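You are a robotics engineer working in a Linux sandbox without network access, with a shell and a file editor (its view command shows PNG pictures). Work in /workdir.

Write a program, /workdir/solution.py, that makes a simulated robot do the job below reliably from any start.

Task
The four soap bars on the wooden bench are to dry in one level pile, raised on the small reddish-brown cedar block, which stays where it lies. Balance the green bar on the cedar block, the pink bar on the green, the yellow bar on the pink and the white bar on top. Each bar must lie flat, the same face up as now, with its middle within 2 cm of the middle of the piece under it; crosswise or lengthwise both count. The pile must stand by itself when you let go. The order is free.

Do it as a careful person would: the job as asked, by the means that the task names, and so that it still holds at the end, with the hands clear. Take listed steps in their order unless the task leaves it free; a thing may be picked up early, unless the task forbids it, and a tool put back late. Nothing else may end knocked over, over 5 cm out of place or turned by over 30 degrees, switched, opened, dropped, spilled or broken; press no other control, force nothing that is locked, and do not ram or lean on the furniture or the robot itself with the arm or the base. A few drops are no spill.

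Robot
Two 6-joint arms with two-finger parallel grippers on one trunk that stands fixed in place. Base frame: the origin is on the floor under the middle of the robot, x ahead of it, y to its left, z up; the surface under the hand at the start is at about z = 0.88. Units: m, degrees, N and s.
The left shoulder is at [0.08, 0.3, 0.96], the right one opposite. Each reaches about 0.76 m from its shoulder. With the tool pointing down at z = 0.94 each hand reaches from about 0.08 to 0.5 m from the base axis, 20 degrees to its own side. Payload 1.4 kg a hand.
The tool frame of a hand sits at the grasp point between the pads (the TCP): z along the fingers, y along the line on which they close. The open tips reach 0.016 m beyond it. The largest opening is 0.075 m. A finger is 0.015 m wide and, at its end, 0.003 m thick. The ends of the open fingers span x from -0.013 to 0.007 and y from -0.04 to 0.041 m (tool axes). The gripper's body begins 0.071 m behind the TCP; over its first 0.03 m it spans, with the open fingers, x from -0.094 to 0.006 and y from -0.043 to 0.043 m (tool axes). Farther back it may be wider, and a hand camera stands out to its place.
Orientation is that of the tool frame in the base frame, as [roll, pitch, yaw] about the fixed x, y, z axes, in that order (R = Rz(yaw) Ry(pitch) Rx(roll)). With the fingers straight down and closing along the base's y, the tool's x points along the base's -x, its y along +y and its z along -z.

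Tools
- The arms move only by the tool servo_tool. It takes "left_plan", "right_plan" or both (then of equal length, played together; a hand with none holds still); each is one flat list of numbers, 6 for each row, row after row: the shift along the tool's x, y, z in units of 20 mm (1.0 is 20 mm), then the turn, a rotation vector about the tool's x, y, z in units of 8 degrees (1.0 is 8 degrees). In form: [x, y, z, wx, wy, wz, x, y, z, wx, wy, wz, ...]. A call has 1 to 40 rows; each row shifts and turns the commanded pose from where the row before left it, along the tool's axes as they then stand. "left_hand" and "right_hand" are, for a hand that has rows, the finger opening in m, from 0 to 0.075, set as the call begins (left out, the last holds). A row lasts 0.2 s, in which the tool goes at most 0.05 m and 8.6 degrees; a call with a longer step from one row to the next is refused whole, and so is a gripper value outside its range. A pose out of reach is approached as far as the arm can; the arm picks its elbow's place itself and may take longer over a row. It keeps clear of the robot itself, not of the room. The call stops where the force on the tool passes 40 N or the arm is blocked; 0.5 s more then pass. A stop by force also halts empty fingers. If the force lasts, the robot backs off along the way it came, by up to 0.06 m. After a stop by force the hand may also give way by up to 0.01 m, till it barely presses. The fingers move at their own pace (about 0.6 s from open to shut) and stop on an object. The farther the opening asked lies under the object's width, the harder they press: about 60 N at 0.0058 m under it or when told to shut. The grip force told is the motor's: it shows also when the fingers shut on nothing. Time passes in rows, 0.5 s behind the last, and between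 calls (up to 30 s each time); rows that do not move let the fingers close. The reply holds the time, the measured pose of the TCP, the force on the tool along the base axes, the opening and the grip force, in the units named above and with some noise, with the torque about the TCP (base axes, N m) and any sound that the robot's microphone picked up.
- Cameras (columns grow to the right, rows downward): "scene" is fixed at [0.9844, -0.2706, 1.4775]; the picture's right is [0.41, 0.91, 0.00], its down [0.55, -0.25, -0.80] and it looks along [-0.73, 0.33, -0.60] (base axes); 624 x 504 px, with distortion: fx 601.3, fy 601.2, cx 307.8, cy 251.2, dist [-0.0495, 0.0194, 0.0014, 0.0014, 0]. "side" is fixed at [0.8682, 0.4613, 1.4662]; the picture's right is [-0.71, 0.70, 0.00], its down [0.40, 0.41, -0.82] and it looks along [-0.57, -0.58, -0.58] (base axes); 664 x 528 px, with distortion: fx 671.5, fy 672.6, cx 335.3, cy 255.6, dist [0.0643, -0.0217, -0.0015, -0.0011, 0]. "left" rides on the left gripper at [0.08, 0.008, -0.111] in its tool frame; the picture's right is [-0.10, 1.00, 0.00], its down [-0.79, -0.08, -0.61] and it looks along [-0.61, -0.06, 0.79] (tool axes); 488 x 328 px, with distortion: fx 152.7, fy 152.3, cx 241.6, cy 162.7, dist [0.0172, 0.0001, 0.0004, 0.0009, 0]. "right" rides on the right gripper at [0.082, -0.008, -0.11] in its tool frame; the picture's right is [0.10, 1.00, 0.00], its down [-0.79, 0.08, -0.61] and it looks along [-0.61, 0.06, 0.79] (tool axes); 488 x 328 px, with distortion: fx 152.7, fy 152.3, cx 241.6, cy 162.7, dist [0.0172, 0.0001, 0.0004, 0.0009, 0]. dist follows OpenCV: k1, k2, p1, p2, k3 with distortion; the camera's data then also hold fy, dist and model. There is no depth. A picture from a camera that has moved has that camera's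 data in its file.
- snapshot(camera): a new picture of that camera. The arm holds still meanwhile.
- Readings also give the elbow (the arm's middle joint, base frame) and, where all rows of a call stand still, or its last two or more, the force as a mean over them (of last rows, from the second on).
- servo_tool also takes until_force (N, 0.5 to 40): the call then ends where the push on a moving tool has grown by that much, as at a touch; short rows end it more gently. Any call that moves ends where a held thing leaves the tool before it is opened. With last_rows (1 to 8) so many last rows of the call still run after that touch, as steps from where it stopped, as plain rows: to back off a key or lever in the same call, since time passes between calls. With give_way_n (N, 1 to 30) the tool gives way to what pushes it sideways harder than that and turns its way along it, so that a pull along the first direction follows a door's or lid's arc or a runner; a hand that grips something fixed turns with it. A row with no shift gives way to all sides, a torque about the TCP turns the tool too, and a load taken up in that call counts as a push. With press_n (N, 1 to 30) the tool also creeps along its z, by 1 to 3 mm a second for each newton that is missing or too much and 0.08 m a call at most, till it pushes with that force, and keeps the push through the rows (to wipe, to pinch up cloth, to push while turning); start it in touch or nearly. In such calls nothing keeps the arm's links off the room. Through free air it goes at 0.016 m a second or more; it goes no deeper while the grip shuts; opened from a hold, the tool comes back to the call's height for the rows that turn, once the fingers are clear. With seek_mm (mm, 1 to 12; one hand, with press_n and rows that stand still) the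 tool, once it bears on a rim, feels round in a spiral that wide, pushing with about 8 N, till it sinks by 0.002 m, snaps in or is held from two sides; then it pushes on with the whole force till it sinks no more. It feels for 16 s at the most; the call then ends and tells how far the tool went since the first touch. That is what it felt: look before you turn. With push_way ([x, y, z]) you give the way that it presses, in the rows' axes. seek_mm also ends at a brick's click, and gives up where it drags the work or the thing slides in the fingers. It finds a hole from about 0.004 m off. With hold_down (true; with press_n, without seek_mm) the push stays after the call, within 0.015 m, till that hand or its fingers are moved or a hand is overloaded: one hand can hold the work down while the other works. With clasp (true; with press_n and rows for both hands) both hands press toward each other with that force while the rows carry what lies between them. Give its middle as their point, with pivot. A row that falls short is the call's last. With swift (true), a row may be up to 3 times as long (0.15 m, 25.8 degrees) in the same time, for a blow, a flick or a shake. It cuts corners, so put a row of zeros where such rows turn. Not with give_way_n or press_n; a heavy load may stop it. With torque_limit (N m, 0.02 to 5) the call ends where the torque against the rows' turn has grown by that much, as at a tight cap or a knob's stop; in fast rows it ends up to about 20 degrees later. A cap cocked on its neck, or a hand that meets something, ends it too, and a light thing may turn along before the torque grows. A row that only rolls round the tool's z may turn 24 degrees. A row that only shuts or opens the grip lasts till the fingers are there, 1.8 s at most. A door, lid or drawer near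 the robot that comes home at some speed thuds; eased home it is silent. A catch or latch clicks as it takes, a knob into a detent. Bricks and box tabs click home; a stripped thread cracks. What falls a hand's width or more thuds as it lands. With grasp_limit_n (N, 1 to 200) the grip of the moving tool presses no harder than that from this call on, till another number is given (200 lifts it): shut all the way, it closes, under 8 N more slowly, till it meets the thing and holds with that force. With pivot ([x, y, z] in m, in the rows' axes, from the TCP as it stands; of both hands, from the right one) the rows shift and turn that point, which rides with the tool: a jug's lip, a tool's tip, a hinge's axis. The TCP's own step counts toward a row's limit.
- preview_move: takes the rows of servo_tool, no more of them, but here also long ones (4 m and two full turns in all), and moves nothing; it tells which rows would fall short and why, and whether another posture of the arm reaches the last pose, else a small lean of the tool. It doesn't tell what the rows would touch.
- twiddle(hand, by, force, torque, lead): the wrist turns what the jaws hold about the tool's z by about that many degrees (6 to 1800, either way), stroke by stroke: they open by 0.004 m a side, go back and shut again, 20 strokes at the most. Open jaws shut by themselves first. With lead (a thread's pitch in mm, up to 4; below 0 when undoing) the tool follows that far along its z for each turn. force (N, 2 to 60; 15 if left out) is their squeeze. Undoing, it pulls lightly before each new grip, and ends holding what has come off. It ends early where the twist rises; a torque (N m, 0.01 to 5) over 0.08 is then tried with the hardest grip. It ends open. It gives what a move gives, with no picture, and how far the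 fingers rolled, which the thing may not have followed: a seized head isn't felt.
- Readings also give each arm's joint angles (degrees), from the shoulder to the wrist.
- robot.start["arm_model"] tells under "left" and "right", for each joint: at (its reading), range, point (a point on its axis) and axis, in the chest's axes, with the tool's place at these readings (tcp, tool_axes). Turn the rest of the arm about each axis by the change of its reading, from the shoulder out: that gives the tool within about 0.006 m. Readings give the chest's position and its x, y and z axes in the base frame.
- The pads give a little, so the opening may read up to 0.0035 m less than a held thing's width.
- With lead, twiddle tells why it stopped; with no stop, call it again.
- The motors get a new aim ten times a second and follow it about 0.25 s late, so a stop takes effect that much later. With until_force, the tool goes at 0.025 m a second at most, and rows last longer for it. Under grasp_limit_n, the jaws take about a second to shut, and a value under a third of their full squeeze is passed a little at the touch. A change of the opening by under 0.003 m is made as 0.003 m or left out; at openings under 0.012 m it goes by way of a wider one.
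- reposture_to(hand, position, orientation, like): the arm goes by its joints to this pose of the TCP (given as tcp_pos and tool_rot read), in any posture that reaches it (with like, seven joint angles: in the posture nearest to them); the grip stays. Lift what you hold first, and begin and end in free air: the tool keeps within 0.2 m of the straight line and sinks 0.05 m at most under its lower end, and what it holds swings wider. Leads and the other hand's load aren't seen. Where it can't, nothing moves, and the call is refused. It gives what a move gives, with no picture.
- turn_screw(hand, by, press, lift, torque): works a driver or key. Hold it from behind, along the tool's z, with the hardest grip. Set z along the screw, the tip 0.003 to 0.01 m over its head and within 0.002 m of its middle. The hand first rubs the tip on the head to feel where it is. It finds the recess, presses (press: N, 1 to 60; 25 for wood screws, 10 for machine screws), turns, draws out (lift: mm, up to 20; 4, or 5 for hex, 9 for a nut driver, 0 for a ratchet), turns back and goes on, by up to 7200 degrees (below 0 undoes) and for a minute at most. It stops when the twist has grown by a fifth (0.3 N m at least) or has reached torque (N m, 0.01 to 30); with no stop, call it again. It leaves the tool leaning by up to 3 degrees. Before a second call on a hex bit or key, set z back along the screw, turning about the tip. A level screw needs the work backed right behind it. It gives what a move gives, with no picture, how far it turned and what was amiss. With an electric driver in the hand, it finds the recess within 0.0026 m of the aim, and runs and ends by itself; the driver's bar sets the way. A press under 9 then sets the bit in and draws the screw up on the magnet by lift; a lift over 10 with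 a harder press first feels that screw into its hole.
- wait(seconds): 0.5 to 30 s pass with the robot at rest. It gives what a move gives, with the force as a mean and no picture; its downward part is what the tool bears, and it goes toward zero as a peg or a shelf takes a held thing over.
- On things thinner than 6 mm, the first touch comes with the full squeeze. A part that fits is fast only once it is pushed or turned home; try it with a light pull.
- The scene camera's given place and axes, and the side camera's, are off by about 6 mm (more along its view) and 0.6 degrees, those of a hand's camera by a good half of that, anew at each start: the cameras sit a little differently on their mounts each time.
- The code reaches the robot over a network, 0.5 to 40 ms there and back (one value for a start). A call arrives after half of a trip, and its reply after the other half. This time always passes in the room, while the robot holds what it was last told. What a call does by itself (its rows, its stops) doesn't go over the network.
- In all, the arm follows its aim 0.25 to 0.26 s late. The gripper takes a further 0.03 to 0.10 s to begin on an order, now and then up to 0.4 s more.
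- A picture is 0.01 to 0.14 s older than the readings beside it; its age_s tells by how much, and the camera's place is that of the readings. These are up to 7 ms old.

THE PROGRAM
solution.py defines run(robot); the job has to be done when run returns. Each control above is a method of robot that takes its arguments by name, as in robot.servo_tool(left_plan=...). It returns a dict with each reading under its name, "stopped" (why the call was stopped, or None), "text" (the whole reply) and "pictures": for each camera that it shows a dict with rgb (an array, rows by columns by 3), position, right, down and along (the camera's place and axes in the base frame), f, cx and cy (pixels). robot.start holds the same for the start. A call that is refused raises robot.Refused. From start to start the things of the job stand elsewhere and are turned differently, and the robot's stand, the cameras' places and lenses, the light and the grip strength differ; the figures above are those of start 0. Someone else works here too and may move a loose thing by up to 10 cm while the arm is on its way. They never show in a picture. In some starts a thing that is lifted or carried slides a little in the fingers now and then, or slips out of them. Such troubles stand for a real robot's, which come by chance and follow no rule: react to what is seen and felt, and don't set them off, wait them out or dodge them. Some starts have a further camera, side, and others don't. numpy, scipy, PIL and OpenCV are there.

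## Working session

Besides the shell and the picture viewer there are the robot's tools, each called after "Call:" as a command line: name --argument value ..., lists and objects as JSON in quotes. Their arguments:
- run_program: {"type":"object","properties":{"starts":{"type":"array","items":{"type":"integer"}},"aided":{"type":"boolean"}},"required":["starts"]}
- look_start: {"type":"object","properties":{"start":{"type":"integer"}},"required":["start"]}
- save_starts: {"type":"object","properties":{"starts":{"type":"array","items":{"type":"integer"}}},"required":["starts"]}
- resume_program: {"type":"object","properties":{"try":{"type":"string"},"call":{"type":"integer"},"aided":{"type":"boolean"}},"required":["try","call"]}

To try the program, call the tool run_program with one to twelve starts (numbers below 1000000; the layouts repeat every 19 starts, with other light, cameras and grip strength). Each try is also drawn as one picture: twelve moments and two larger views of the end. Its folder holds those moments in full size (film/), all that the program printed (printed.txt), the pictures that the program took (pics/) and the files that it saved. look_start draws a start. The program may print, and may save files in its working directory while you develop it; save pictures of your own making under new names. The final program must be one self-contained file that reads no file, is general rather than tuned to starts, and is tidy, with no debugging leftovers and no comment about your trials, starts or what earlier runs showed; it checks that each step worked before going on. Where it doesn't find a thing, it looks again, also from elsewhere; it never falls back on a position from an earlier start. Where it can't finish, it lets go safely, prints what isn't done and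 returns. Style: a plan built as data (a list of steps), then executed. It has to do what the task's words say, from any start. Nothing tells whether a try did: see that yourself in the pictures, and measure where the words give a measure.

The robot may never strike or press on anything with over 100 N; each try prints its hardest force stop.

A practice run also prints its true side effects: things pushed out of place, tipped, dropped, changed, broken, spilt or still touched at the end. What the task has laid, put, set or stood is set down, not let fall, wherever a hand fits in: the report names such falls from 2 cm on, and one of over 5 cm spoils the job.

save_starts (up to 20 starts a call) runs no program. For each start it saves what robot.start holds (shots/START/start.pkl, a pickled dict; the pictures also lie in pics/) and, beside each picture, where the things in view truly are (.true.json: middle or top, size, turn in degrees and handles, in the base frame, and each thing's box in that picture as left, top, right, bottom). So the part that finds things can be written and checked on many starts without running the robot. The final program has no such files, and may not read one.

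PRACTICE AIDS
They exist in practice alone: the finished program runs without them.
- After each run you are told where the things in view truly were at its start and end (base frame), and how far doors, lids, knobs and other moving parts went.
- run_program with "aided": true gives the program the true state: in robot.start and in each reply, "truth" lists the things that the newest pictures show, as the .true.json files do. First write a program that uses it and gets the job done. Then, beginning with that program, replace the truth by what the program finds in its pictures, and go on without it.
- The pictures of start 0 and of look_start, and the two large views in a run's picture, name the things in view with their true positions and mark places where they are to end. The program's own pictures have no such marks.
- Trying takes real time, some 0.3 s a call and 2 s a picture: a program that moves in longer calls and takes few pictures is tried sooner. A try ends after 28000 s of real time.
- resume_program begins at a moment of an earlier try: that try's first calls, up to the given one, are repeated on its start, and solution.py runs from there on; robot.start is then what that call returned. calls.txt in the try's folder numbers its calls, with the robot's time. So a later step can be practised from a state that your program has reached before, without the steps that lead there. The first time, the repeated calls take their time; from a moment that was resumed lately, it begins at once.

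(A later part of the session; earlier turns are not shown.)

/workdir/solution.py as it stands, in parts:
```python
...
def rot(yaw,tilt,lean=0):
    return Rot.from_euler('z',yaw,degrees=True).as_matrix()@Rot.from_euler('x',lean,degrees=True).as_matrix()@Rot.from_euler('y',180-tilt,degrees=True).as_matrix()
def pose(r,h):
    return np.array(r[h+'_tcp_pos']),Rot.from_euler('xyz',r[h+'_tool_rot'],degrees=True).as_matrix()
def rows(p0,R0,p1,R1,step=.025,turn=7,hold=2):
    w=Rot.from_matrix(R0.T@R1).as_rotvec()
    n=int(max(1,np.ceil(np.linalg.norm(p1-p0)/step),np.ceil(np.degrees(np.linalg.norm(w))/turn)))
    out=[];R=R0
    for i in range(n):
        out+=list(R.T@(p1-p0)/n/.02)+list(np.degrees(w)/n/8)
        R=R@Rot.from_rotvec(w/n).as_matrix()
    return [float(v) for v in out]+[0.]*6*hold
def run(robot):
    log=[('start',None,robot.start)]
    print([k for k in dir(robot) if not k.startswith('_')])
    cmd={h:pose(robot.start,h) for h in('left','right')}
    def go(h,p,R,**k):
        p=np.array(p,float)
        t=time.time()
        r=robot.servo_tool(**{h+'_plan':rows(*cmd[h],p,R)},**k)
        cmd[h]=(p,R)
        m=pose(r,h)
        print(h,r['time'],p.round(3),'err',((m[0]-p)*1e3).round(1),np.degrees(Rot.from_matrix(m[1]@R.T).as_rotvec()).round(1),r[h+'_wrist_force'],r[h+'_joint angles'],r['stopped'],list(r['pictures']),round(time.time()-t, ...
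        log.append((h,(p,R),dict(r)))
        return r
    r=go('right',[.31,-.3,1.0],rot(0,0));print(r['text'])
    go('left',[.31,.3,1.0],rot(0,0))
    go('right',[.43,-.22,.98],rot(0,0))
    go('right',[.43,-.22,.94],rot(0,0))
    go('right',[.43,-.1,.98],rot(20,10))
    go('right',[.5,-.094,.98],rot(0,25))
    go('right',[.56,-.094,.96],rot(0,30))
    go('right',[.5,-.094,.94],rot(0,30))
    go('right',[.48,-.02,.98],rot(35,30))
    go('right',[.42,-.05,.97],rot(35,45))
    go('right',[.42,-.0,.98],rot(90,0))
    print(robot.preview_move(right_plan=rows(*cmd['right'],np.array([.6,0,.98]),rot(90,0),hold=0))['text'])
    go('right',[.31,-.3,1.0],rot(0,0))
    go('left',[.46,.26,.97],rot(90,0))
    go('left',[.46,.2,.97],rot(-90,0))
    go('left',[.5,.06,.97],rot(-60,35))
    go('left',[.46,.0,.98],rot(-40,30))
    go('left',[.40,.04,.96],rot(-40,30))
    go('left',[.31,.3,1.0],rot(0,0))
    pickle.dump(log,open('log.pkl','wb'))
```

```bash
cd /workdir; ls runs/002_start0 runs/002_start0/pics | head -40; head -c 2200 runs/002_start0/printed.txt; head -c 900 runs/002_start0/calls.txt; python3 -c "
import pickle
l=pickle.load(open('runs/002_start0/log.pkl','rb'))
print(l[10][2].keys()); print(l[10][2]['text'][:1500]); print(l[11][2]['text'][:400]);print(str(l[10][2]['truth'])[:500])"
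```

```text
runs/002_start0:
calls.txt
film
film.png
log.pkl
pics
printed.txt
solution.py

runs/002_start0/pics:
000_left.json
000_left.png
000_right.json
000_right.png
000_scene.json
000_scene.png
000_side.json
000_side.png
['Refused', 'start']
right 2.0 [ 0.31 -0.3   1.  ] err [ 0.4  0.3 -2.3] [0.2 0.2 0.2] [-0.4, -0.1, -1.8] [0.0, 5.1, 0.0, 95.3, 79.8, 89.8, -0.2] None [] 2.8
time: 2.0
left_tcp_pos: [0.3076, 0.3029, 0.8862]
left_tool_rot: [179.6, 0.5, 180.0]
left_wrist_force: [0.1, 0.3, -0.7]
left_mean force: [-0.07, 0.3, -0.05]
left_ft_torque: [0.01, 0.04, 0.01]
left_width: 0.0749
left_grasp_force: 0.0
left_joint angles: [-0.4, 7.8, 0.0, 118.1, 53.7, 90.4, -0.4]
left_elbow: [0.1159, 0.3, 1.2221]
right_tcp_pos: [0.3104, -0.2997, 0.9977]
right_tool_rot: [179.8, -0.2, -179.8]
right_wrist_force: [-0.4, -0.1, -1.8]
right_mean force: [-1.41, -0.62, -1.91]
right_ft_torque: [0.06, -0.06, 0.02]
right_width: 0.0749
right_grasp_force: 0.0
right_joint angles: [0.0, 5.1, 0.0, 95.3, 79.8, 89.8, -0.2]
right_elbow: [0.1029, -0.2999, 1.2229]
right joints allow a turn about the tool's z of: [120.0, -120.0]
chest position: [0.0, 0.0001, 0.96]
chest axes: [[1.0, 0.0, 0.0], [0.0, 1.0, 0.0], [0.0, 0.0, 1.0]]
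left 3.9 [0.31 0.3  1.  ] err [-1.5  1.4 -2.4] [ 0.3  0.5 -0.1] [-0.6, 0.3, -2.1] [-0.1, 5.0, 0.0, 95.5, 80.1, 90.3, -0.2] None [] 2.5
right 6.0 [ 0.43 -0.22  0.98] err [-1.1 -1.2  1.1] [ 0.5 -0.6  0.3] [-5.4, -1.0, -3.0] [10.7, 34.4, 0.0, 59.3, 85.6, 89.7, 10.4] None [] 2.8
right 7.3 [ 0.43 -0.22  0.94] err [-0.6 -1.  -2.1] [0.3 0.4 0.3] [2.5, 1.0, 1.3] [10.7, 34.7, 0.0, 68.9, 76.8, 89.7, 10.5] None [] 2.6
right 9.4 [ 0.43 -0.1   0.98] err [-1.8 -2.   2.5] [ 0.6 -0.3 -0.6] [-4.9, -3.4, -2.5] [27.8, 34.6, 0.0, 57.8, 77.1, 91.0, 8.3] None [] 3.1
right 11.2 [ 0.5   -0.094  0.98 ] err [-3.4  0.8  4.4] [ 0.4 -0.4  0.5] [0.3, -0.6, 0.4] [26.9, 36.7, 0.0, 55.6, 64.5, 100.7, 24.3] None [] 2.4
right 12.7 [ 0.56  -0.094  0.96 ] err [-0.6  2.1  4.9] [ 0.3 -0.5  0. ] [-7.7, -2.8, -2.5] [24.6, 48.7, 0.0, 41.0, 62.0, 101.9, 21.6] None [] 2.8
right 14.2 [ 0.5   -0.094  0.94 ] err [ 0.6 -1.7 -4.7] [-0.4  0.8  0.2] [4.8, 2.6, -0.3] [27.3, 32.8, 0.0, 74.1, 46.8, 103.2, 23.9] None [] 2.3
right 16.1 [ 0.48 -0.02  0.98] err [ 1.  -3.   2.9] [ 0.2 -0.5 -0.6] [-5.7, -3.6, -2.6] [33.3, 34.6, 0.0, 61.1, 53.7, 89.5, -1.1] None [] 2.6
right 17.7 [ 0.42 -0.05  0.97] err [ 1.8 -2.9 -2.8] [-0.5  0.4 -0.3] [5.3, 3.9, 1.7] [341 2.0 s servo_tool
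2 3.9 s servo_tool
3 6.0 s servo_tool
4 7.3 s servo_tool
5 9.4 s servo_tool
6 11.2 s servo_tool
7 12.7 s servo_tool
8 14.2 s servo_tool
9 16.1 s servo_tool
10 17.7 s servo_tool
11 20.0 s servo_tool
12 20.0 s preview_move
13 23.5 s servo_tool
14 27.1 s servo_tool
15 29.8 s servo_tool
16 32.1 s servo_tool
17 32.8 s servo_tool
18 34.3 s servo_tool
19 37.7 s servo_tool
dict_keys(['stopped', 'text', 'time', 'left_tcp_pos', 'left_tool_rot', 'left_wrist_force', 'left_mean force', 'left_ft_torque', 'left_width', 'left_grasp_force', 'left_joint angles', 'left_elbow', 'right_tcp_pos', 'right_tool_rot', 'right_wrist_force', 'right_mean force', 'right_ft_torque', 'right_width', 'right_grasp_force', 'right_joint angles', 'right_elbow', "right joints allow a turn about the tool's z of", 'chest position', 'chest axes', 'truth', 'pictures'])
time: 17.7
left_tcp_pos: [0.3087, 0.3016, 0.9983]
left_tool_rot: [179.7, -0.4, 180.0]
left_wrist_force: [-1.7, 0.6, -1.3]
left_mean force: [-0.57, 0.35, -1.59]
left_ft_torque: [0.03, -0.03, 0.01]
left_width: 0.0749
left_grasp_force: 0.1
left_joint angles: [-0.1, 4.9, 0.0, 95.4, 80.1, 90.3, -0.2]
left_elbow: [0.1029, 0.3, 1.2229]
right_tcp_pos: [0.4218, -0.0529, 0.9672]
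right_tool_rot: [-179.7, 44.4, -145.1]
right_wrist_force: [5.3, 3.9, 1.7]
right_mean force: [4.41, 2.25, 1.49]
right_ft_torque: [-0.04, 0.09, -0.09]
right_width: 0.0749
right_grasp_force: 0.1
right_joint angles: [34.3, 7.5, 0.0, 108.1, 20.0, 89.9, -0.4]
right_elbow: [0.1049, -0.2691, 1.2219]
right joints allow a turn about the tool's z of: [120.0, -120.0]
chest position: [0.0, 0.0001, 0.96]
chest axes: [[1.0, 0.0, 0.0], [0.0, 1.0, 0.0], [0.0, 0.0, 1.0]]
time: 20.0
left_tcp_pos: [0.3088, 0.3014, 0.9984]
left_tool_rot: [179.7, -0.4, 179.9]
left_wrist_force: [-0.3, -0.4, -1.9]
left_ft_torque: [0.05, -0.07, 0.01]
left_width: 0.0749
left_grasp_force: 0.1
left_joint angles: [-0.1, 4.9, 0.0, 95.4, 80.1, 90.3, -0.2]
left_elbow: [0.1029, 0.3, 1.2229]
right_tcp_pos: [0.43, -0.0036, 0.9806]
right_tool_rot: [-174.4, 11.8, -100.2]
right_wrist_force: [-9.2, -6
[{'name': 'soap bar', 'centre': [0.563, -0.094, 0.893], 'size': [0.08, 0.052, 0.026], 'yaw': -180.0, 'tilt': 0, 'foot_top_z': [0.88, 0.906]}, {'name': 'cedar block', 'centre': [0.461, -0.017, 0.888], 'size': [0.06, 0.036, 0.016], 'yaw': 22.0, 'tilt': 0, 'foot_top_z': [0.88, 0.896]}, {'name': 'soap bar', 'centre': [0.464, 0.245, 0.893], 'size': [0.08, 0.052, 0.026], 'yaw': 90.0, 'tilt': 0, 'foot_top_z': [0.88, 0.906]}, {'name': 'soap bar', 'centre': [0.406, -0.228, 0.893], 'size': [0.08, 0.052, 0
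```

```bash
cd /workdir; python3 - <<'E'
s=open('solution.py').read()
s=s[:s.index('def run(robot)')]+'''
def run(robot):
    log=[]
    cmd={h:pose(robot.start,h) for h in('left','right')}
    T=[o for o in robot.start['truth'] if o['name'] in('soap bar','cedar block')]
    def go(h,p,R,rep=False,cams=(),**k):
        p=np.array(p,float)
        t=time.time()
        if rep: r=robot.reposture_to(hand=h,position=list(map(float,p)),orientation=list(map(float,Rot.from_matrix(R).as_euler('xyz',degrees=True))))
        else: r=robot.servo_tool(**{h+'_plan':rows(*cmd[h],p,R)},**k)
        cmd[h]=(p,R)
        m=pose(r,h)
        print(h,r['time'],p.round(3),'err',((m[0]-p)*1e3).round(1),np.degrees(Rot.from_matrix(m[1]@R.T).as_rotvec()).round(1),r['stopped'],round(time.time()-t,1))
        for c in cams:
            r=robot.snapshot(camera=c)
            log.append((c,dict(r)))
        return r
    R=('right',);L=('left',)
    go('right',[.31,-.3,1.0],rot(0,0))
    go('left',[.31,.3,1.0],rot(0,0))
    go('right',[.40,-.2,.98],rot(0,0),cams=R)
    go('right',[.43,-.15,.96],rot(0,0),cams=R)
    go('right',[.43,-.1,.98],rot(20,10),cams=R)
    go('right',[.5,-.094,.98],rot(0,25),cams=R)
    go('right',[.56,-.094,.96],rot(0,30),cams=R)
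    go('right',[.5,-.094,.94],rot(0,30),cams=R)
    go('right',[.5,.0,.98],rot(35,35),cams=R)
    go('right',[.46,-.02,.94],rot(35,45),cams=R+('scene','side'))
    go('right',[.42,-.05,.97],rot(35,45),cams=R)
    go('right',[.40,-.08,.97],rot(90,0),cams=R)
    go('right',[.31,-.3,1.0],rot(0,0),rep=True)
    go('left',[.46,.26,.97],rot(90,0),cams=L)
    go('left',[.46,.1,.97],rot(-90,0),rep=True,cams=L)
    go('left',[.5,.06,.97],rot(-60,35),cams=L)
    go('left',[.48,-.03,.98],rot(-40,30),cams=L)
    go('left',[.40,.04,.96],rot(-40,30),cams=L)
    go('left',[.31,.3,1.0],rot(0,0))
    pickle.dump((log,T),open('log.pkl','wb'))
'''
open('solution.py','w').write(s)
E
```

```text
(no output)
```

Call:
run_program --starts '[0,19,38]' --aided true

```text
start 0: the program crashed; ended at 27 s after 28 calls; force stops 0; side effects: none; picture: runs/003_start0/film.png
truly, at the start (base frame, m): soap bar middle [0.563, -0.094, 0.893], turned -180.0 degrees; cedar block middle [0.461, -0.017, 0.888], turned 22.0 degrees; soap bar middle [0.464, 0.245, 0.893], turned 90.0 degrees; soap bar middle [0.406, -0.228, 0.893], turned -180.0 degrees; soap bar middle [0.542, 0.021, 0.893], turned 90.0 degrees; folded glasses middle [0.657, 0.28, 0.901], turned -80.0 degrees; denim pocket middle [0.664, -0.417, 0.881], its own corners [[0.737, -0.496, 0.881], [0.741, -0.349, 0.881], [0.594, -0.341, 0.883], [0.59, -0.488, 0.881]], 100% lying open; bobbin winder power switch middle [0.639, 0.525, 0.897], turned to -0.0 degrees (shut 0.0, open 50.0); laundry card middle [0.657, -0.075, 0.88], turned -90.0 degrees; bobbin winder middle [0.687, 0.471, 0.922], turned -90.0 degrees; leather tab middle [0.717, -0.2, 0.882], turned -85.0 degrees; thread spool middle [0.699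, 0.455, 0.942], turned 90.0 degrees; iron-on patch middle [0.652, -0.57, 0.881], turned -82.0 degrees; bobbin winder spindle middle [0.692, 0.52, 0.924], turned to -0.0 degrees (shut 0.0, open 360.0); battery tester test button middle [0.669, 0.04, 0.903], slid to -0.0 (shut 0.0, open 0.003); battery tester middle [0.687, 0.06, 0.896], turned -90.0 degrees
truly, at the end (base frame, m): soap bar middle [0.563, -0.094, 0.893], turned -180.0 degrees; cedar block middle [0.461, -0.017, 0.888], turned 22.0 degrees; soap bar middle [0.464, 0.245, 0.893], turned 90.0 degrees; soap bar middle [0.406, -0.228, 0.893], turned -180.0 degrees; soap bar middle [0.542, 0.021, 0.893], turned 90.0 degrees; folded glasses middle [0.657, 0.28, 0.901], turned -80.0 degrees; rechargeable battery middle [0.687, 0.404, 0.901], turned -90.0 degrees; rechargeable battery middle [0.687, 0.42, 0.901], turned -90.0 degrees; thread spool middle [0.699, 0.455, 0.942], turned 90.0 degrees; battery tester test button middle [0.669, 0.04, 0.903], slid to -0.0 (shut 0.0, open 0.003); battery tester middle [0.687, 0.06, 0.896], turned -90.0 degrees; bobbin winder middle [0.687, 0.471, 0.922], turned -90.0 degrees; bobbin winder power switch middle [0.639, 0.525, 0.897], turned to -0.0 degrees (shut 0.0, open 50.0); tarnished bangle middle [0.767, 0.33, 0.886], turned -90.0 degrees; bobbin winder spindle middle [0.692, 0.52, 0.924], turned to -0.0 degrees (shut 0.0, open 360.0); denim pocket middle [0.664, -0.417, 0.881], its own corners [[0.737, -0.496, 0.881], [0.741, -0.349, 0.881], [0.594, -0.341, 0.883], [0.59, -0.488, 0.881]], 100% lying open
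truly, parts that move: bobbin winder power switch turns from 0 (shut) to 50 (open) degrees: -0 at the start, -0 to -0 on the way, -0 at the end; bobbin winder spindle turns from 0 (shut) to 360 (open) degrees: -0 at the start, -0 to -0 on the way, -0 at the end; battery tester test button slides from 0 (shut) to 3 (open) mm: -0 at the start, -0 to -0 on the way, -0 at the end
right 2.0 [ 0.31 -0.3   1.  ] err [ 0.4  0.3 -2.3] [0.2 0.2 0.2] None 3.3
left 3.9 [0.31 0.3  1.  ] err [-1.5  1.4 -2.4] [ 0.3  0.5 -0.1] None 2.7
right 6.0 [ 0.4  -0.2   0.98] err [-1.3 -0.4  0.5] [ 0.5 -0.4  0.3] None 3.4
right 7.5 [ 0.43 -0.15  0.96] err [-0.9  0.3  3. ] [ 0.6 -0.4  0.3] None 2.3
right 9.3 [ 0.43 -0.1   0.98] err [-2.1 -0.5 -4.8] [-0.2  1.  -0.5] None 2.9
right 11.0 [ 0.5   -0.094  0.98 ] err [-3.9  1.5  2.3] [-0.1  0.2  0.7] None 3.1
right 12.6 [ 0.56  -0.094  0.96 ] err [-0.2  3.2  5.1] [ 0.6 -0.5  0.3] None 2.4
right 14.1 [ 0.5   -0.094  0.94 ] err [ 0.4 -1.6 -4.7] [-0.4  1.1  0.4] None 3.1
right 16.2 [0.5  0.   0.98] err [ 1.  -2.5  2.7] [ 0.2 -0.3 -0.5] None 2.6
right 17.8 [ 0.46 -0.02  0.94] err [ 1.3 -2.6 -4.3] [-0.6  0.5 -0.2] None 2.8
right 19.4 [ 0.42 -0.05  0.97] err [ 3.5  0.9 -0.6] [-0.1 -0.3 -0.3] None 2.2
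right 22.3 [ 0.4  -0.08  0.97] err [ 0.6 -1.2  2.3] [ 0.5 -0.1 -0.3] None 5.3
right 23.5 [ 0.31 -0.3   1.  ] err [1.1 0.  0.2] [-0.   0.4  0.5] None 1.7
left 27.0 [0.46 0.26 0.97] err [-2.5  0.9  2.3] [-0.  -0.3 -0.3] None 5.7
Traceback (most recent call last):
  File "solution.py", line 47, in run
    go('left',[.46,.1,.97],rot(-90,0),rep=True,cams=L)
    ~~^^^^^^^^^^^^^^^^^^^^^^^^^^^^^^^^^^^^^^^^^^^^^^^^
  File "solution.py", line 23, in go
    if rep: r=robot.reposture_to(hand=h,position=list(map(float,p)),orientation=list(map(float,Rot.from_matrix(R).as_euler('xyz',degrees=True))))
              ~~~~~~~~~~~~~~~~~~^^^^^^^^^^^^^^^^^^^^^^^^^^^^^^^^^^^^^^^^^^^^^^^^^^^^^^^^^^^^^^^^^^^^^^^^^^^^^^^^^^^^^^^^^^^^^^^^^^^^^^^^^^^^^^^^^
Refused: it found no way there; nothing moved

start 19: the program crashed; ended at 28 s after 28 calls; force stops 0; side effects: none; picture: runs/003_start19/film.png
truly, at the start (base frame, m): soap bar middle [0.563, -0.094, 0.893], turned -180.0 degrees; cedar block middle [0.461, -0.017, 0.888], turned 22.0 degrees; soap bar middle [0.464, 0.245, 0.893], turned 90.0 degrees; soap bar middle [0.406, -0.228, 0.893], turned -180.0 degrees; soap bar middle [0.542, 0.021, 0.893], turned 90.0 degrees; folded glasses middle [0.657, 0.28, 0.901], turned -80.0 degrees; denim pocket middle [0.664, -0.417, 0.881], its own corners [[0.737, -0.496, 0.881], [0.741, -0.349, 0.881], [0.594, -0.341, 0.883], [0.59, -0.488, 0.881]], 100% lying open; rechargeable battery middle [0.687, 0.42, 0.901], turned -90.0 degrees; bobbin winder power switch middle [0.639, 0.525, 0.897], turned to -0.0 degrees (shut 0.0, open 50.0); laundry card middle [0.657, -0.075, 0.88], turned -90.0 degrees; leather tab middle [0.717, -0.2, 0.882], turned -85.0 degrees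; bobbin winder middle [0.687, 0.471, 0.922], turned -90.0 degrees; thread spool middle [0.699, 0.455, 0.942], turned 90.0 degrees; iron-on patch middle [0.652, -0.57, 0.881], turned -82.0 degrees; bobbin winder spindle middle [0.692, 0.52, 0.924], turned to -0.0 degrees (shut 0.0, open 360.0); battery tester test button middle [0.669, 0.04, 0.903], slid to -0.0 (shut 0.0, open 0.003)
truly, at the end (base frame, m): soap bar middle [0.563, -0.094, 0.893], turned -180.0 degrees; cedar block middle [0.461, -0.017, 0.888], turned 22.0 degrees; soap bar middle [0.464, 0.245, 0.893], turned 90.0 degrees; soap bar middle [0.406, -0.228, 0.893], turned -180.0 degrees; soap bar middle [0.542, 0.021, 0.893], turned 90.0 degrees; folded glasses middle [0.657, 0.28, 0.901], turned -80.0 degrees; rechargeable battery middle [0.687, 0.404, 0.901], turned -90.0 degrees; rechargeable battery middle [0.687, 0.42, 0.901], turned -90.0 degrees; thread spool middle [0.699, 0.455, 0.942], turned 90.0 degrees; battery tester test button middle [0.669, 0.04, 0.903], slid to -0.0 (shut 0.0, open 0.003); battery tester middle [0.687, 0.06, 0.896], turned -90.0 degrees; bobbin winder middle [0.687, 0.471, 0.922], turned -90.0 degrees; tarnished bangle middle [0.767, 0.33, 0.886], turned -90.0 degrees; bobbin winder power switch middle [0.639, 0.525, 0.897], turned to -0.0 degrees (shut 0.0, open 50.0); bobbin winder spindle middle [0.692, 0.52, 0.924], turned to -0.0 degrees (shut 0.0, open 360.0); denim pocket middle [0.664, -0.417, 0.881], its own corners [[0.737, -0.496, 0.881], [0.741, -0.349, 0.881], [0.594, -0.341, 0.883], [0.59, -0.488, 0.881]], 100% lying open
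truly, parts that move: bobbin winder power switch turns from 0 (shut) to 50 (open) degrees: -0 at the start, -0 to -0 on the way, -0 at the end; bobbin winder spindle turns from 0 (shut) to 360 (open) degrees: -0 at the start, -0 to -0 on the way, -0 at the end; battery tester test button slides from 0 (shut) to 3 (open) mm: -0 at the start, -0 to -0 on the way, -0 at the end
right 2.0 [ 0.31 -0.3   1.  ] err [-0.1  0.3 -3.9] [-0.1  0.3  0.6] None 3.2
left 3.9 [0.31 0.3  1.  ] err [-0.2 -0.2 -3.5] [ 0.2  0.5 -0.3] None 2.6
right 6.1 [ 0.4  -0.2   0.98] err [-1.   1.4  0.4] [ 0.2 -0.5  0. ] None 3.9
right 7.7 [ 0.43 -0.15  0.96] err [-1.1  2.3  2.6] [ 0.3 -0.6  0. ] None 2.4
right 9.4 [ 0.43 -0.1   0.98] err [ 0.2  0.8 -3.3] [-0.1  0.6 -0.3] None 3.0
right 11.2 [ 0.5   -0.094  0.98 ] err [-2.8  1.3  3.7] [0.2 0.  0.8] None 2.5
right 12.8 [ 0.56  -0.094  0.96 ] err [-1.   3.   5.9] [ 0.5 -0.4  0.2] None 2.6
right 14.4 [ 0.5   -0.094  0.94 ] err [ 0.5  0.4 -2.8] [-0.3  0.7  0.3] None 2.7
right 16.6 [0.5  0.   0.98] err [ 0.8 -1.4  5.4] [ 0.3 -0.5 -0.6] None 3.3
right 18.2 [ 0.46 -0.02  0.94] err [ 0.2  0.9 -5.4] [-0.5  0.4 -0.1] None 2.8
right 19.9 [ 0.42 -0.05  0.97] err [ 2.8  2.9 -2.5] [-0.  -0.1 -0.2] None 2.5
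right 22.9 [ 0.4  -0.08  0.97] err [0.7 0.6 1.2] [ 0.5 -0.3 -0.2] None 4.3
right 24.1 [ 0.31 -0.3   1.  ] err [ 1.2  0.4 -1.1] [-0.1  0.3  0.8] None 1.9
left 27.7 [0.46 0.26 0.97] err [-2.5 -0.4  3.1] [-0.1 -0.5 -0.1] None 5.9
Traceback (most recent call last):
  File "solution.py", line 47, in run
    go('left',[.46,.1,.97],rot(-90,0),rep=True,cams=L)
    ~~^^^^^^^^^^^^^^^^^^^^^^^^^^^^^^^^^^^^^^^^^^^^^^^^
  File "solution.py", line 23, in go
    if rep: r=robot.reposture_to(hand=h,position=list(map(float,p)),orientation=list(map(float,Rot.from_matrix(R).as_euler('xyz',degrees=True))))
              ~~~~~~~~~~~~~~~~~~^^^^^^^^^^^^^^^^^^^^^^^^^^^^^^^^^^^^^^^^^^^^^^^^^^^^^^^^^^^^^^^^^^^^^^^^^^^^^^^^^^^^^^^^^^^^^^^^^^^^^^^^^^^^^^^^^
Refused: it found no way there; nothing moved

start 38: the program crashed; ended at 28 s after 28 calls; force stops 0; side effects: none; picture: runs/003_start38/film.png
truly, at the start (base frame, m): soap bar middle [0.563, -0.094, 0.893], turned -180.0 degrees; cedar block middle [0.461, -0.017, 0.888], turned 22.0 degrees; soap bar middle [0.464, 0.245, 0.893], turned 90.0 degrees; soap bar middle [0.406, -0.228, 0.893], turned -180.0 degrees; soap bar middle [0.542, 0.021, 0.893], turned 90.0 degrees; folded glasses middle [0.657, 0.28, 0.901], turned -80.0 degrees; denim pocket middle [0.664, -0.417, 0.881], its own corners [[0.737, -0.496, 0.881], [0.741, -0.349, 0.881], [0.594, -0.341, 0.883], [0.59, -0.488, 0.881]], 100% lying open; rechargeable battery middle [0.687, 0.404, 0.901], turned -90.0 degrees; rechargeable battery middle [0.687, 0.42, 0.901], turned -90.0 degrees; bobbin winder power switch middle [0.639, 0.525, 0.897], turned to -0.0 degrees (shut 0.0, open 50.0); laundry card middle [0.657, -0.075, 0.88], turned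 -90.0 degrees; bobbin winder middle [0.687, 0.471, 0.922], turned -90.0 degrees; leather tab middle [0.717, -0.2, 0.882], turned -85.0 degrees; thread spool middle [0.699, 0.455, 0.942], turned 90.0 degrees; iron-on patch middle [0.652, -0.57, 0.881], turned -82.0 degrees; bobbin winder spindle middle [0.692, 0.52, 0.924], turned to -0.0 degrees (shut 0.0, open 360.0)
truly, at the end (base frame, m): soap bar middle [0.563, -0.094, 0.893], turned -180.0 degrees; cedar block middle [0.461, -0.017, 0.888], turned 22.0 degrees; soap bar middle [0.464, 0.245, 0.893], turned 90.0 degrees; soap bar middle [0.406, -0.228, 0.893], turned -180.0 degrees; soap bar middle [0.542, 0.021, 0.893], turned 90.0 degrees; folded glasses middle [0.657, 0.28, 0.901], turned -80.0 degrees; rechargeable battery middle [0.687, 0.404, 0.901], turned -90.0 degrees; rechargeable battery middle [0.687, 0.42, 0.901], turned -90.0 degrees; thread spool middle [0.699, 0.455, 0.942], turned 90.0 degrees; battery tester test button middle [0.669, 0.04, 0.903], slid to -0.0 (shut 0.0, open 0.003); battery tester middle [0.687, 0.06, 0.896], turned -90.0 degrees; bobbin winder middle [0.687, 0.471, 0.922], turned -90.0 degrees; bobbin winder power switch middle [0.639, 0.525, 0.897], turned to -0.0 degrees (shut 0.0, open 50.0); tarnished bangle middle [0.767, 0.33, 0.886], turned -90.0 degrees; bobbin winder spindle middle [0.692, 0.52, 0.924], turned to -0.0 degrees (shut 0.0, open 360.0); denim pocket middle [0.664, -0.417, 0.881], its own corners [[0.737, -0.496, 0.881], [0.741, -0.349, 0.881], [0.594, -0.341, 0.883], [0.59, -0.488, 0.881]], 100% lying open
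truly, parts that move: bobbin winder power switch turns from 0 (shut) to 50 (open) degrees: -0 at the start, -0 to -0 on the way, -0 at the end; bobbin winder spindle turns from 0 (shut) to 360 (open) degrees: -0 at the start, -0 to -0 on the way, -0 at the end; battery tester test button slides from 0 (shut) to 3 (open) mm: -0 at the start, -0 to -0 on the way, -0 at the end
right 1.9 [ 0.31 -0.3   1.  ] err [-0.9  0.  -3.9] [0.3 0.6 0.1] None 3.3
left 3.9 [0.31 0.3  1.  ] err [-0.7  1.3 -3.2] [ 0.3  0.5 -0.2] None 2.8
right 6.0 [ 0.4  -0.2   0.98] err [-0.3 -0.8  1.7] [ 0.6 -0.5  0.1] None 3.4
right 7.6 [ 0.43 -0.15  0.96] err [0.7 0.  3.2] [ 0.8 -0.7  0.1] None 2.2
right 9.4 [ 0.43 -0.1   0.98] err [-0.3 -0.5 -4.1] [-0.3  0.8 -0.4] None 2.7
right 11.2 [ 0.5   -0.094  0.98 ] err [-3.9  1.7  3.4] [0.2 0.3 0.7] None 2.8
right 12.7 [ 0.56  -0.094  0.96 ] err [-3.1  2.7  3.4] [ 0.6 -0.3  0.2] None 2.2
right 14.3 [ 0.5   -0.094  0.94 ] err [-1.3 -0.7 -6.8] [-0.2  0.9  0.3] None 2.9
right 16.5 [0.5  0.   0.98] err [ 1.4 -1.5  4.4] [ 0.3 -0.5 -0.5] None 3.0
right 18.1 [ 0.46 -0.02  0.94] err [ 1.2 -0.3 -6.3] [-0.6  0.7 -0.1] None 2.7
right 19.7 [ 0.42 -0.05  0.97] err [ 3.4  2.4 -1.9] [-0.  -0.1 -0.3] None 2.2
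right 22.7 [ 0.4  -0.08  0.97] err [ 0.2 -0.9  2.1] [ 0.7 -0.3 -0.5] None 5.4
right 23.9 [ 0.31 -0.3   1.  ] err [ 1.4 -0.1 -1.1] [-0.4  0.4  0.7] None 1.8
left 27.5 [0.46 0.26 0.97] err [-1.3  1.   1.6] [-0.1 -0.2 -0.3] None 5.8
Traceback (most recent call last):
  File "solution.py", line 47, in run
    go('left',[.46,.1,.97],rot(-90,0),rep=True,cams=L)
    ~~^^^^^^^^^^^^^^^^^^^^^^^^^^^^^^^^^^^^^^^^^^^^^^^^
  File "solution.py", line 23, in go
    if rep: r=robot.reposture_to(hand=h,position=list(map(float,p)),orientation=list(map(float,Rot.from_matrix(R).as_euler('xyz',degrees=True))))
              ~~~~~~~~~~~~~~~~~~^^^^^^^^^^^^^^^^^^^^^^^^^^^^^^^^^^^^^^^^^^^^^^^^^^^^^^^^^^^^^^^^^^^^^^^^^^^^^^^^^^^^^^^^^^^^^^^^^^^^^^^^^^^^^^^^^
Refused: it found no way there; nothing moved
```

```bash
cd /workdir; ls runs/003_start0/pics | grep png | tr '\n' ' '; cat > mont.py <<'E'
import cv2,sys,numpy as np
def mont(ims,out,cols=4,size=None):
    ims=[cv2.imread(i) if isinstance(i,str) else i for i in ims]
    size=size or ims[0].shape[1::-1]
    ims=[cv2.resize(i,size,interpolation=cv2.INTER_AREA if i.shape[1]>size[0] else cv2.INTER_CUBIC) for i in ims]
    while len(ims)%cols: ims.append(ims[0]*0)
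    cv2.imwrite(out,np.vstack([np.hstack(ims[k:k+cols]) for k in range(0,len(ims),cols)]))
if __name__=='__main__': mont(sys.argv[3:],sys.argv[1],int(sys.argv[2]))
E
python3 mont.py m.png 4 $(ls runs/003_start0/pics/*_right.png runs/003_start0/pics/*_left.png | grep -v /000_)
```

```text
000_left.png 000_right.png 000_scene.png 000_side.png 005_right.png 007_right.png 009_right.png 012_right.png 014_right.png 016_right.png 019_right.png 021_right.png 022_scene.png 023_side.png 025_right.png 027_right.png 031_left.png 
```

View /workdir/m.png

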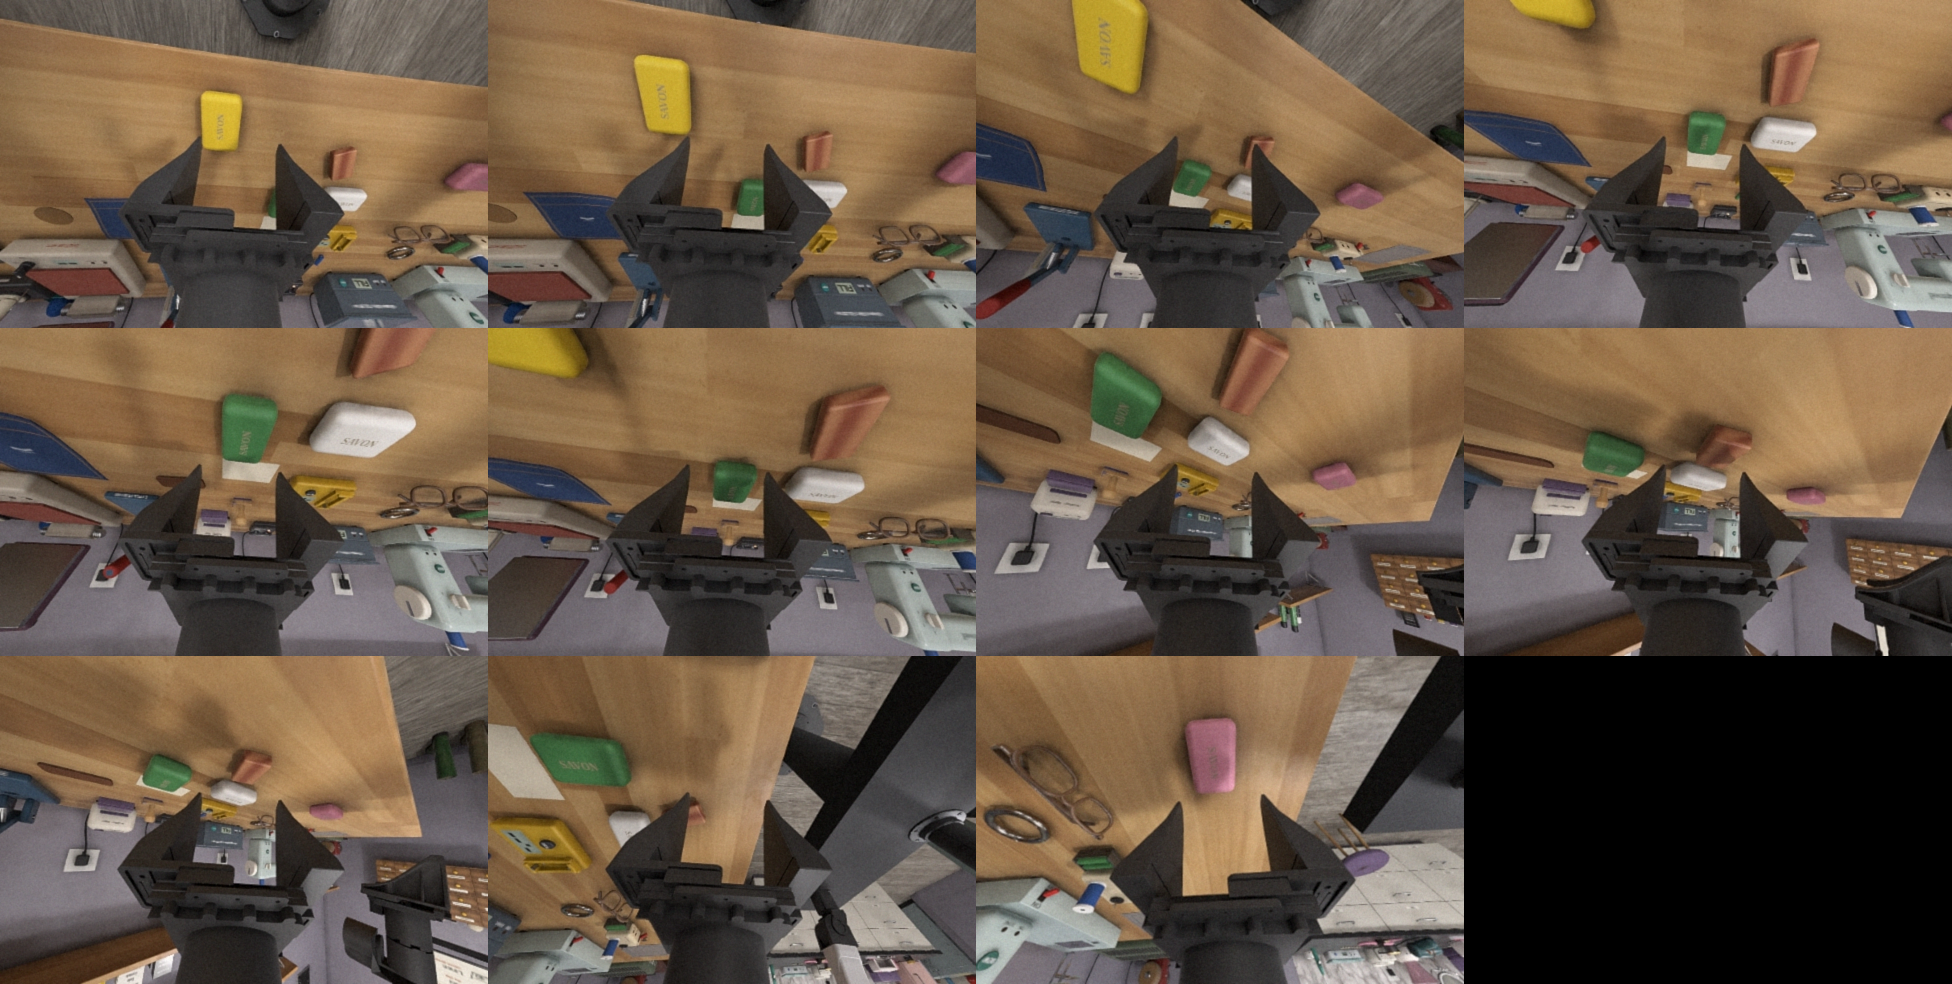

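```bash
cd /workdir; cat > col.py <<'E'
import pickle,json,numpy as np,cv2
from mont import mont
def proj(p,X):
    R=np.array([p['right'],p['down'],p['along']]);c=(X-p['position'])@R.T
    x,y=c[...,0]/c[...,2],c[...,1]/c[...,2];k1,k2,p1,p2,k3=p['dist'];r=x*x+y*y;g=1+k1*r+k2*r*r
    return np.stack([p['f']*(x*g+2*p1*x*y+p2*(r+2*x*x))+p['cx'],p['fy']*(y*g+p1*(r+2*y*y)+2*p2*x*y)+p['cy']],-1)
ims=[];ims2=[]
for s in range(19):
    d=pickle.load(open(f'shots/{s}/start.pkl','rb'))
    for c in('scene','side'):
        p=d['pictures'][c];im=p['rgb'].astype(np.float32)
        X,Y=np.meshgrid(np.arange(.3,.72,.002),np.arange(-.36,.36,.002),indexing='ij')
        uv=proj(p,np.stack([X,Y,X*0+.895],-1)).astype(np.float32)
        top=cv2.remap(im,uv[...,0],uv[...,1],cv2.INTER_LINEAR)
        L=np.log(cv2.GaussianBlur(top,(0,0),.8)+6);m=top.sum(2)>100
        u=L[...,0]-L[...,1];v=L[...,2]-L[...,1]
        u0,v0=np.median(u[m]),np.median(v[m]);l0=np.median(L[...,1][m])
        t=json.load(open(f'shots/{s}/pics/000_{c}.true.json'))['things']
        o=[]
        for th in t:
            if th['name'] in('soap bar','cedar block'):
                i,j=int((th['centre'][0]-.3)/.002),int((th['centre'][1]+.36)/.002);k=8 if th['name']=='soap bar' else 5
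                o.append('%5.2f %5.2f %5.2f'%tuple(np.median(a[i-k:i+k,j-k:j+k])-b for a,b in((u,u0),(v,v0),(L[...,1],l0))))
        if s%2==0 or s==7: print(s,c[:2],'%.2f %.2f %.2f |'%(u0,v0,l0),' | '.join(o))
        ims.append(top[...,::-1].astype(np.uint8))
        ims2.append(np.clip(np.stack([128+(v-v0)*250,128-(u-u0)*150-(v-v0)*100,128+(u-u0)*400],-1),0,255).astype(np.uint8))
mont(ims[:20],'m.png',5);mont(ims2[:20],'m2.png',5)
cv2.imwrite('m.png',np.vstack([cv2.imread('m.png'),cv2.imread('m2.png')]))
E
python3 col.py
```

```text
0 sc 0.19 -0.26 4.98 | -0.50 -0.02 -0.04 |  0.07  0.17 -0.06 |  0.28  0.31 -0.75 | -0.04 -0.63  0.15 | -0.16  0.24  0.24
0 si 0.20 -0.27 4.95 | -0.57 -0.12 -0.06 |  0.21  0.03 -0.25 |  0.18  0.35 -0.20 | -0.04 -0.71  0.22 | -0.17  0.24  0.50
2 sc 0.22 -0.38 4.94 | -0.56 -0.04  0.05 |  0.11  0.17 -0.13 |  0.16  0.42  0.11 | -0.06 -0.48  0.35 | -0.20  0.31  0.56
2 si 0.24 -0.37 4.81 | -0.59 -0.07 -0.06 |  0.18  0.07 -0.22 |  0.16  0.42  0.18 | -0.06 -0.63  0.32 | -0.20  0.31  0.62
4 sc 0.22 -0.37 4.84 | -0.54 -0.03 -0.08 |  0.19  0.07 -0.27 |  0.16  0.39 -0.05 | -0.05 -0.65  0.22 | -0.19  0.28  0.46
4 si 0.27 -0.41 4.96 | -0.56 -0.08 -0.12 |  0.12  0.15 -0.15 |  0.14  0.39  0.10 | -0.05 -0.64  0.24 | -0.19  0.29  0.50
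6 sc 0.13 -0.26 4.97 | -0.53 -0.08  0.02 |  0.13  0.06 -0.13 |  0.14  0.37  0.16 | -0.05 -0.63  0.22 | -0.19  0.27  0.53
6 si 0.17 -0.26 4.93 | -0.55 -0.10 -0.21 |  0.13  0.07 -0.17 |  0.17  0.36  0.11 | -0.03 -0.79  0.23 | -0.18  0.24  0.40
7 sc 0.35 -0.46 4.93 | -0.60 -0.10 -0.09 |  0.18  0.05 -0.18 |  0.19  0.42 -0.20 | -0.05 -0.64  0.29 | -0.25  0.33  0.53
7 si 0.25 -0.39 4.98 | -0.58 -0.08 -0.05 |  0.11  0.16 -0.13 |  0.21  0.40 -0.29 | -0.06 -0.51  0.27 | -0.21  0.32  0.48
8 sc 0.15 -0.27 5.10 | -0.48  0.01 -0.01 |  0.15  0.07 -0.14 |  0.16  0.35  0.10 | -0.05 -0.48  0.24 | -0.17  0.24  0.39
8 si 0.22 -0.37 4.95 | -0.63 -0.06 -0.06 |  0.23  0.07 -0.23 |  0.15  0.45  0.14 | -0.06 -0.63  0.32 | -0.19  0.33  0.48
10 sc 0.26 -0.42 4.82 | -0.67 -0.08 -0.03 |  0.22  0.08 -0.29 |  0.15  0.48  0.07 | -0.07 -0.79  0.35 | -0.22  0.36  0.60
10 si 0.26 -0.42 4.84 | -0.68 -0.08 -0.02 |  0.23  0.10 -0.32 |  0.15  0.49  0.14 | -0.08 -0.83  0.30 | -0.23  0.37  0.59
12 sc 0.26 -0.38 4.83 | -0.36 -0.26 -0.70 |  0.26 -0.16 -0.87 |  0.20  0.35 -0.02 |  0.05 -0.81 -0.24 | -0.17  0.23  0.29
12 si 0.28 -0.48 4.67 | -0.59 -0.01  0.00 |  0.21  0.10 -0.26 |  0.16  0.46  0.15 | -0.08 -0.62  0.44 | -0.21  0.34  0.60
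14 sc 0.21 -0.40 4.84 | -0.60 -0.08 -0.06 |  0.20  0.09 -0.26 |  0.13  0.42  0.17 | -0.06 -0.68  0.28 | -0.20  0.30  0.57
14 si 0.26 -0.49 4.66 | -0.71 -0.08 -0.07 |  0.22  0.09 -0.31 |  0.13  0.50  0.16 | -0.10 -0.36  0.34 | -0.23  0.37  0.59
16 sc 0.25 -0.39 4.81 | -0.61 -0.08 -0.07 |  0.19  0.09 -0.25 |  0.14  0.42  0.19 | -0.07 -0.60  0.34 | -0.19  0.29  0.13
16 si 0.23 -0.38 4.82 | -0.56 -0.05 -0.06 |  0.20  0.09 -0.28 |  0.15  0.40  0.16 | -0.06 -0.45  0.35 | -0.18  0.28  0.08
18 sc 0.21 -0.33 4.93 | -0.57 -0.08 -0.06 |  0.14  0.12 -0.11 |  0.16  0.37  0.15 | -0.05 -0.56  0.39 | -0.18  0.28 -0.18
18 si 0.24 -0.40 4.80 | -0.60 -0.02  0.03 |  0.19  0.12 -0.19 |  0.16  0.45  0.15 | -0.09 -0.49  0.47 | -0.22  0.35 -0.14
```

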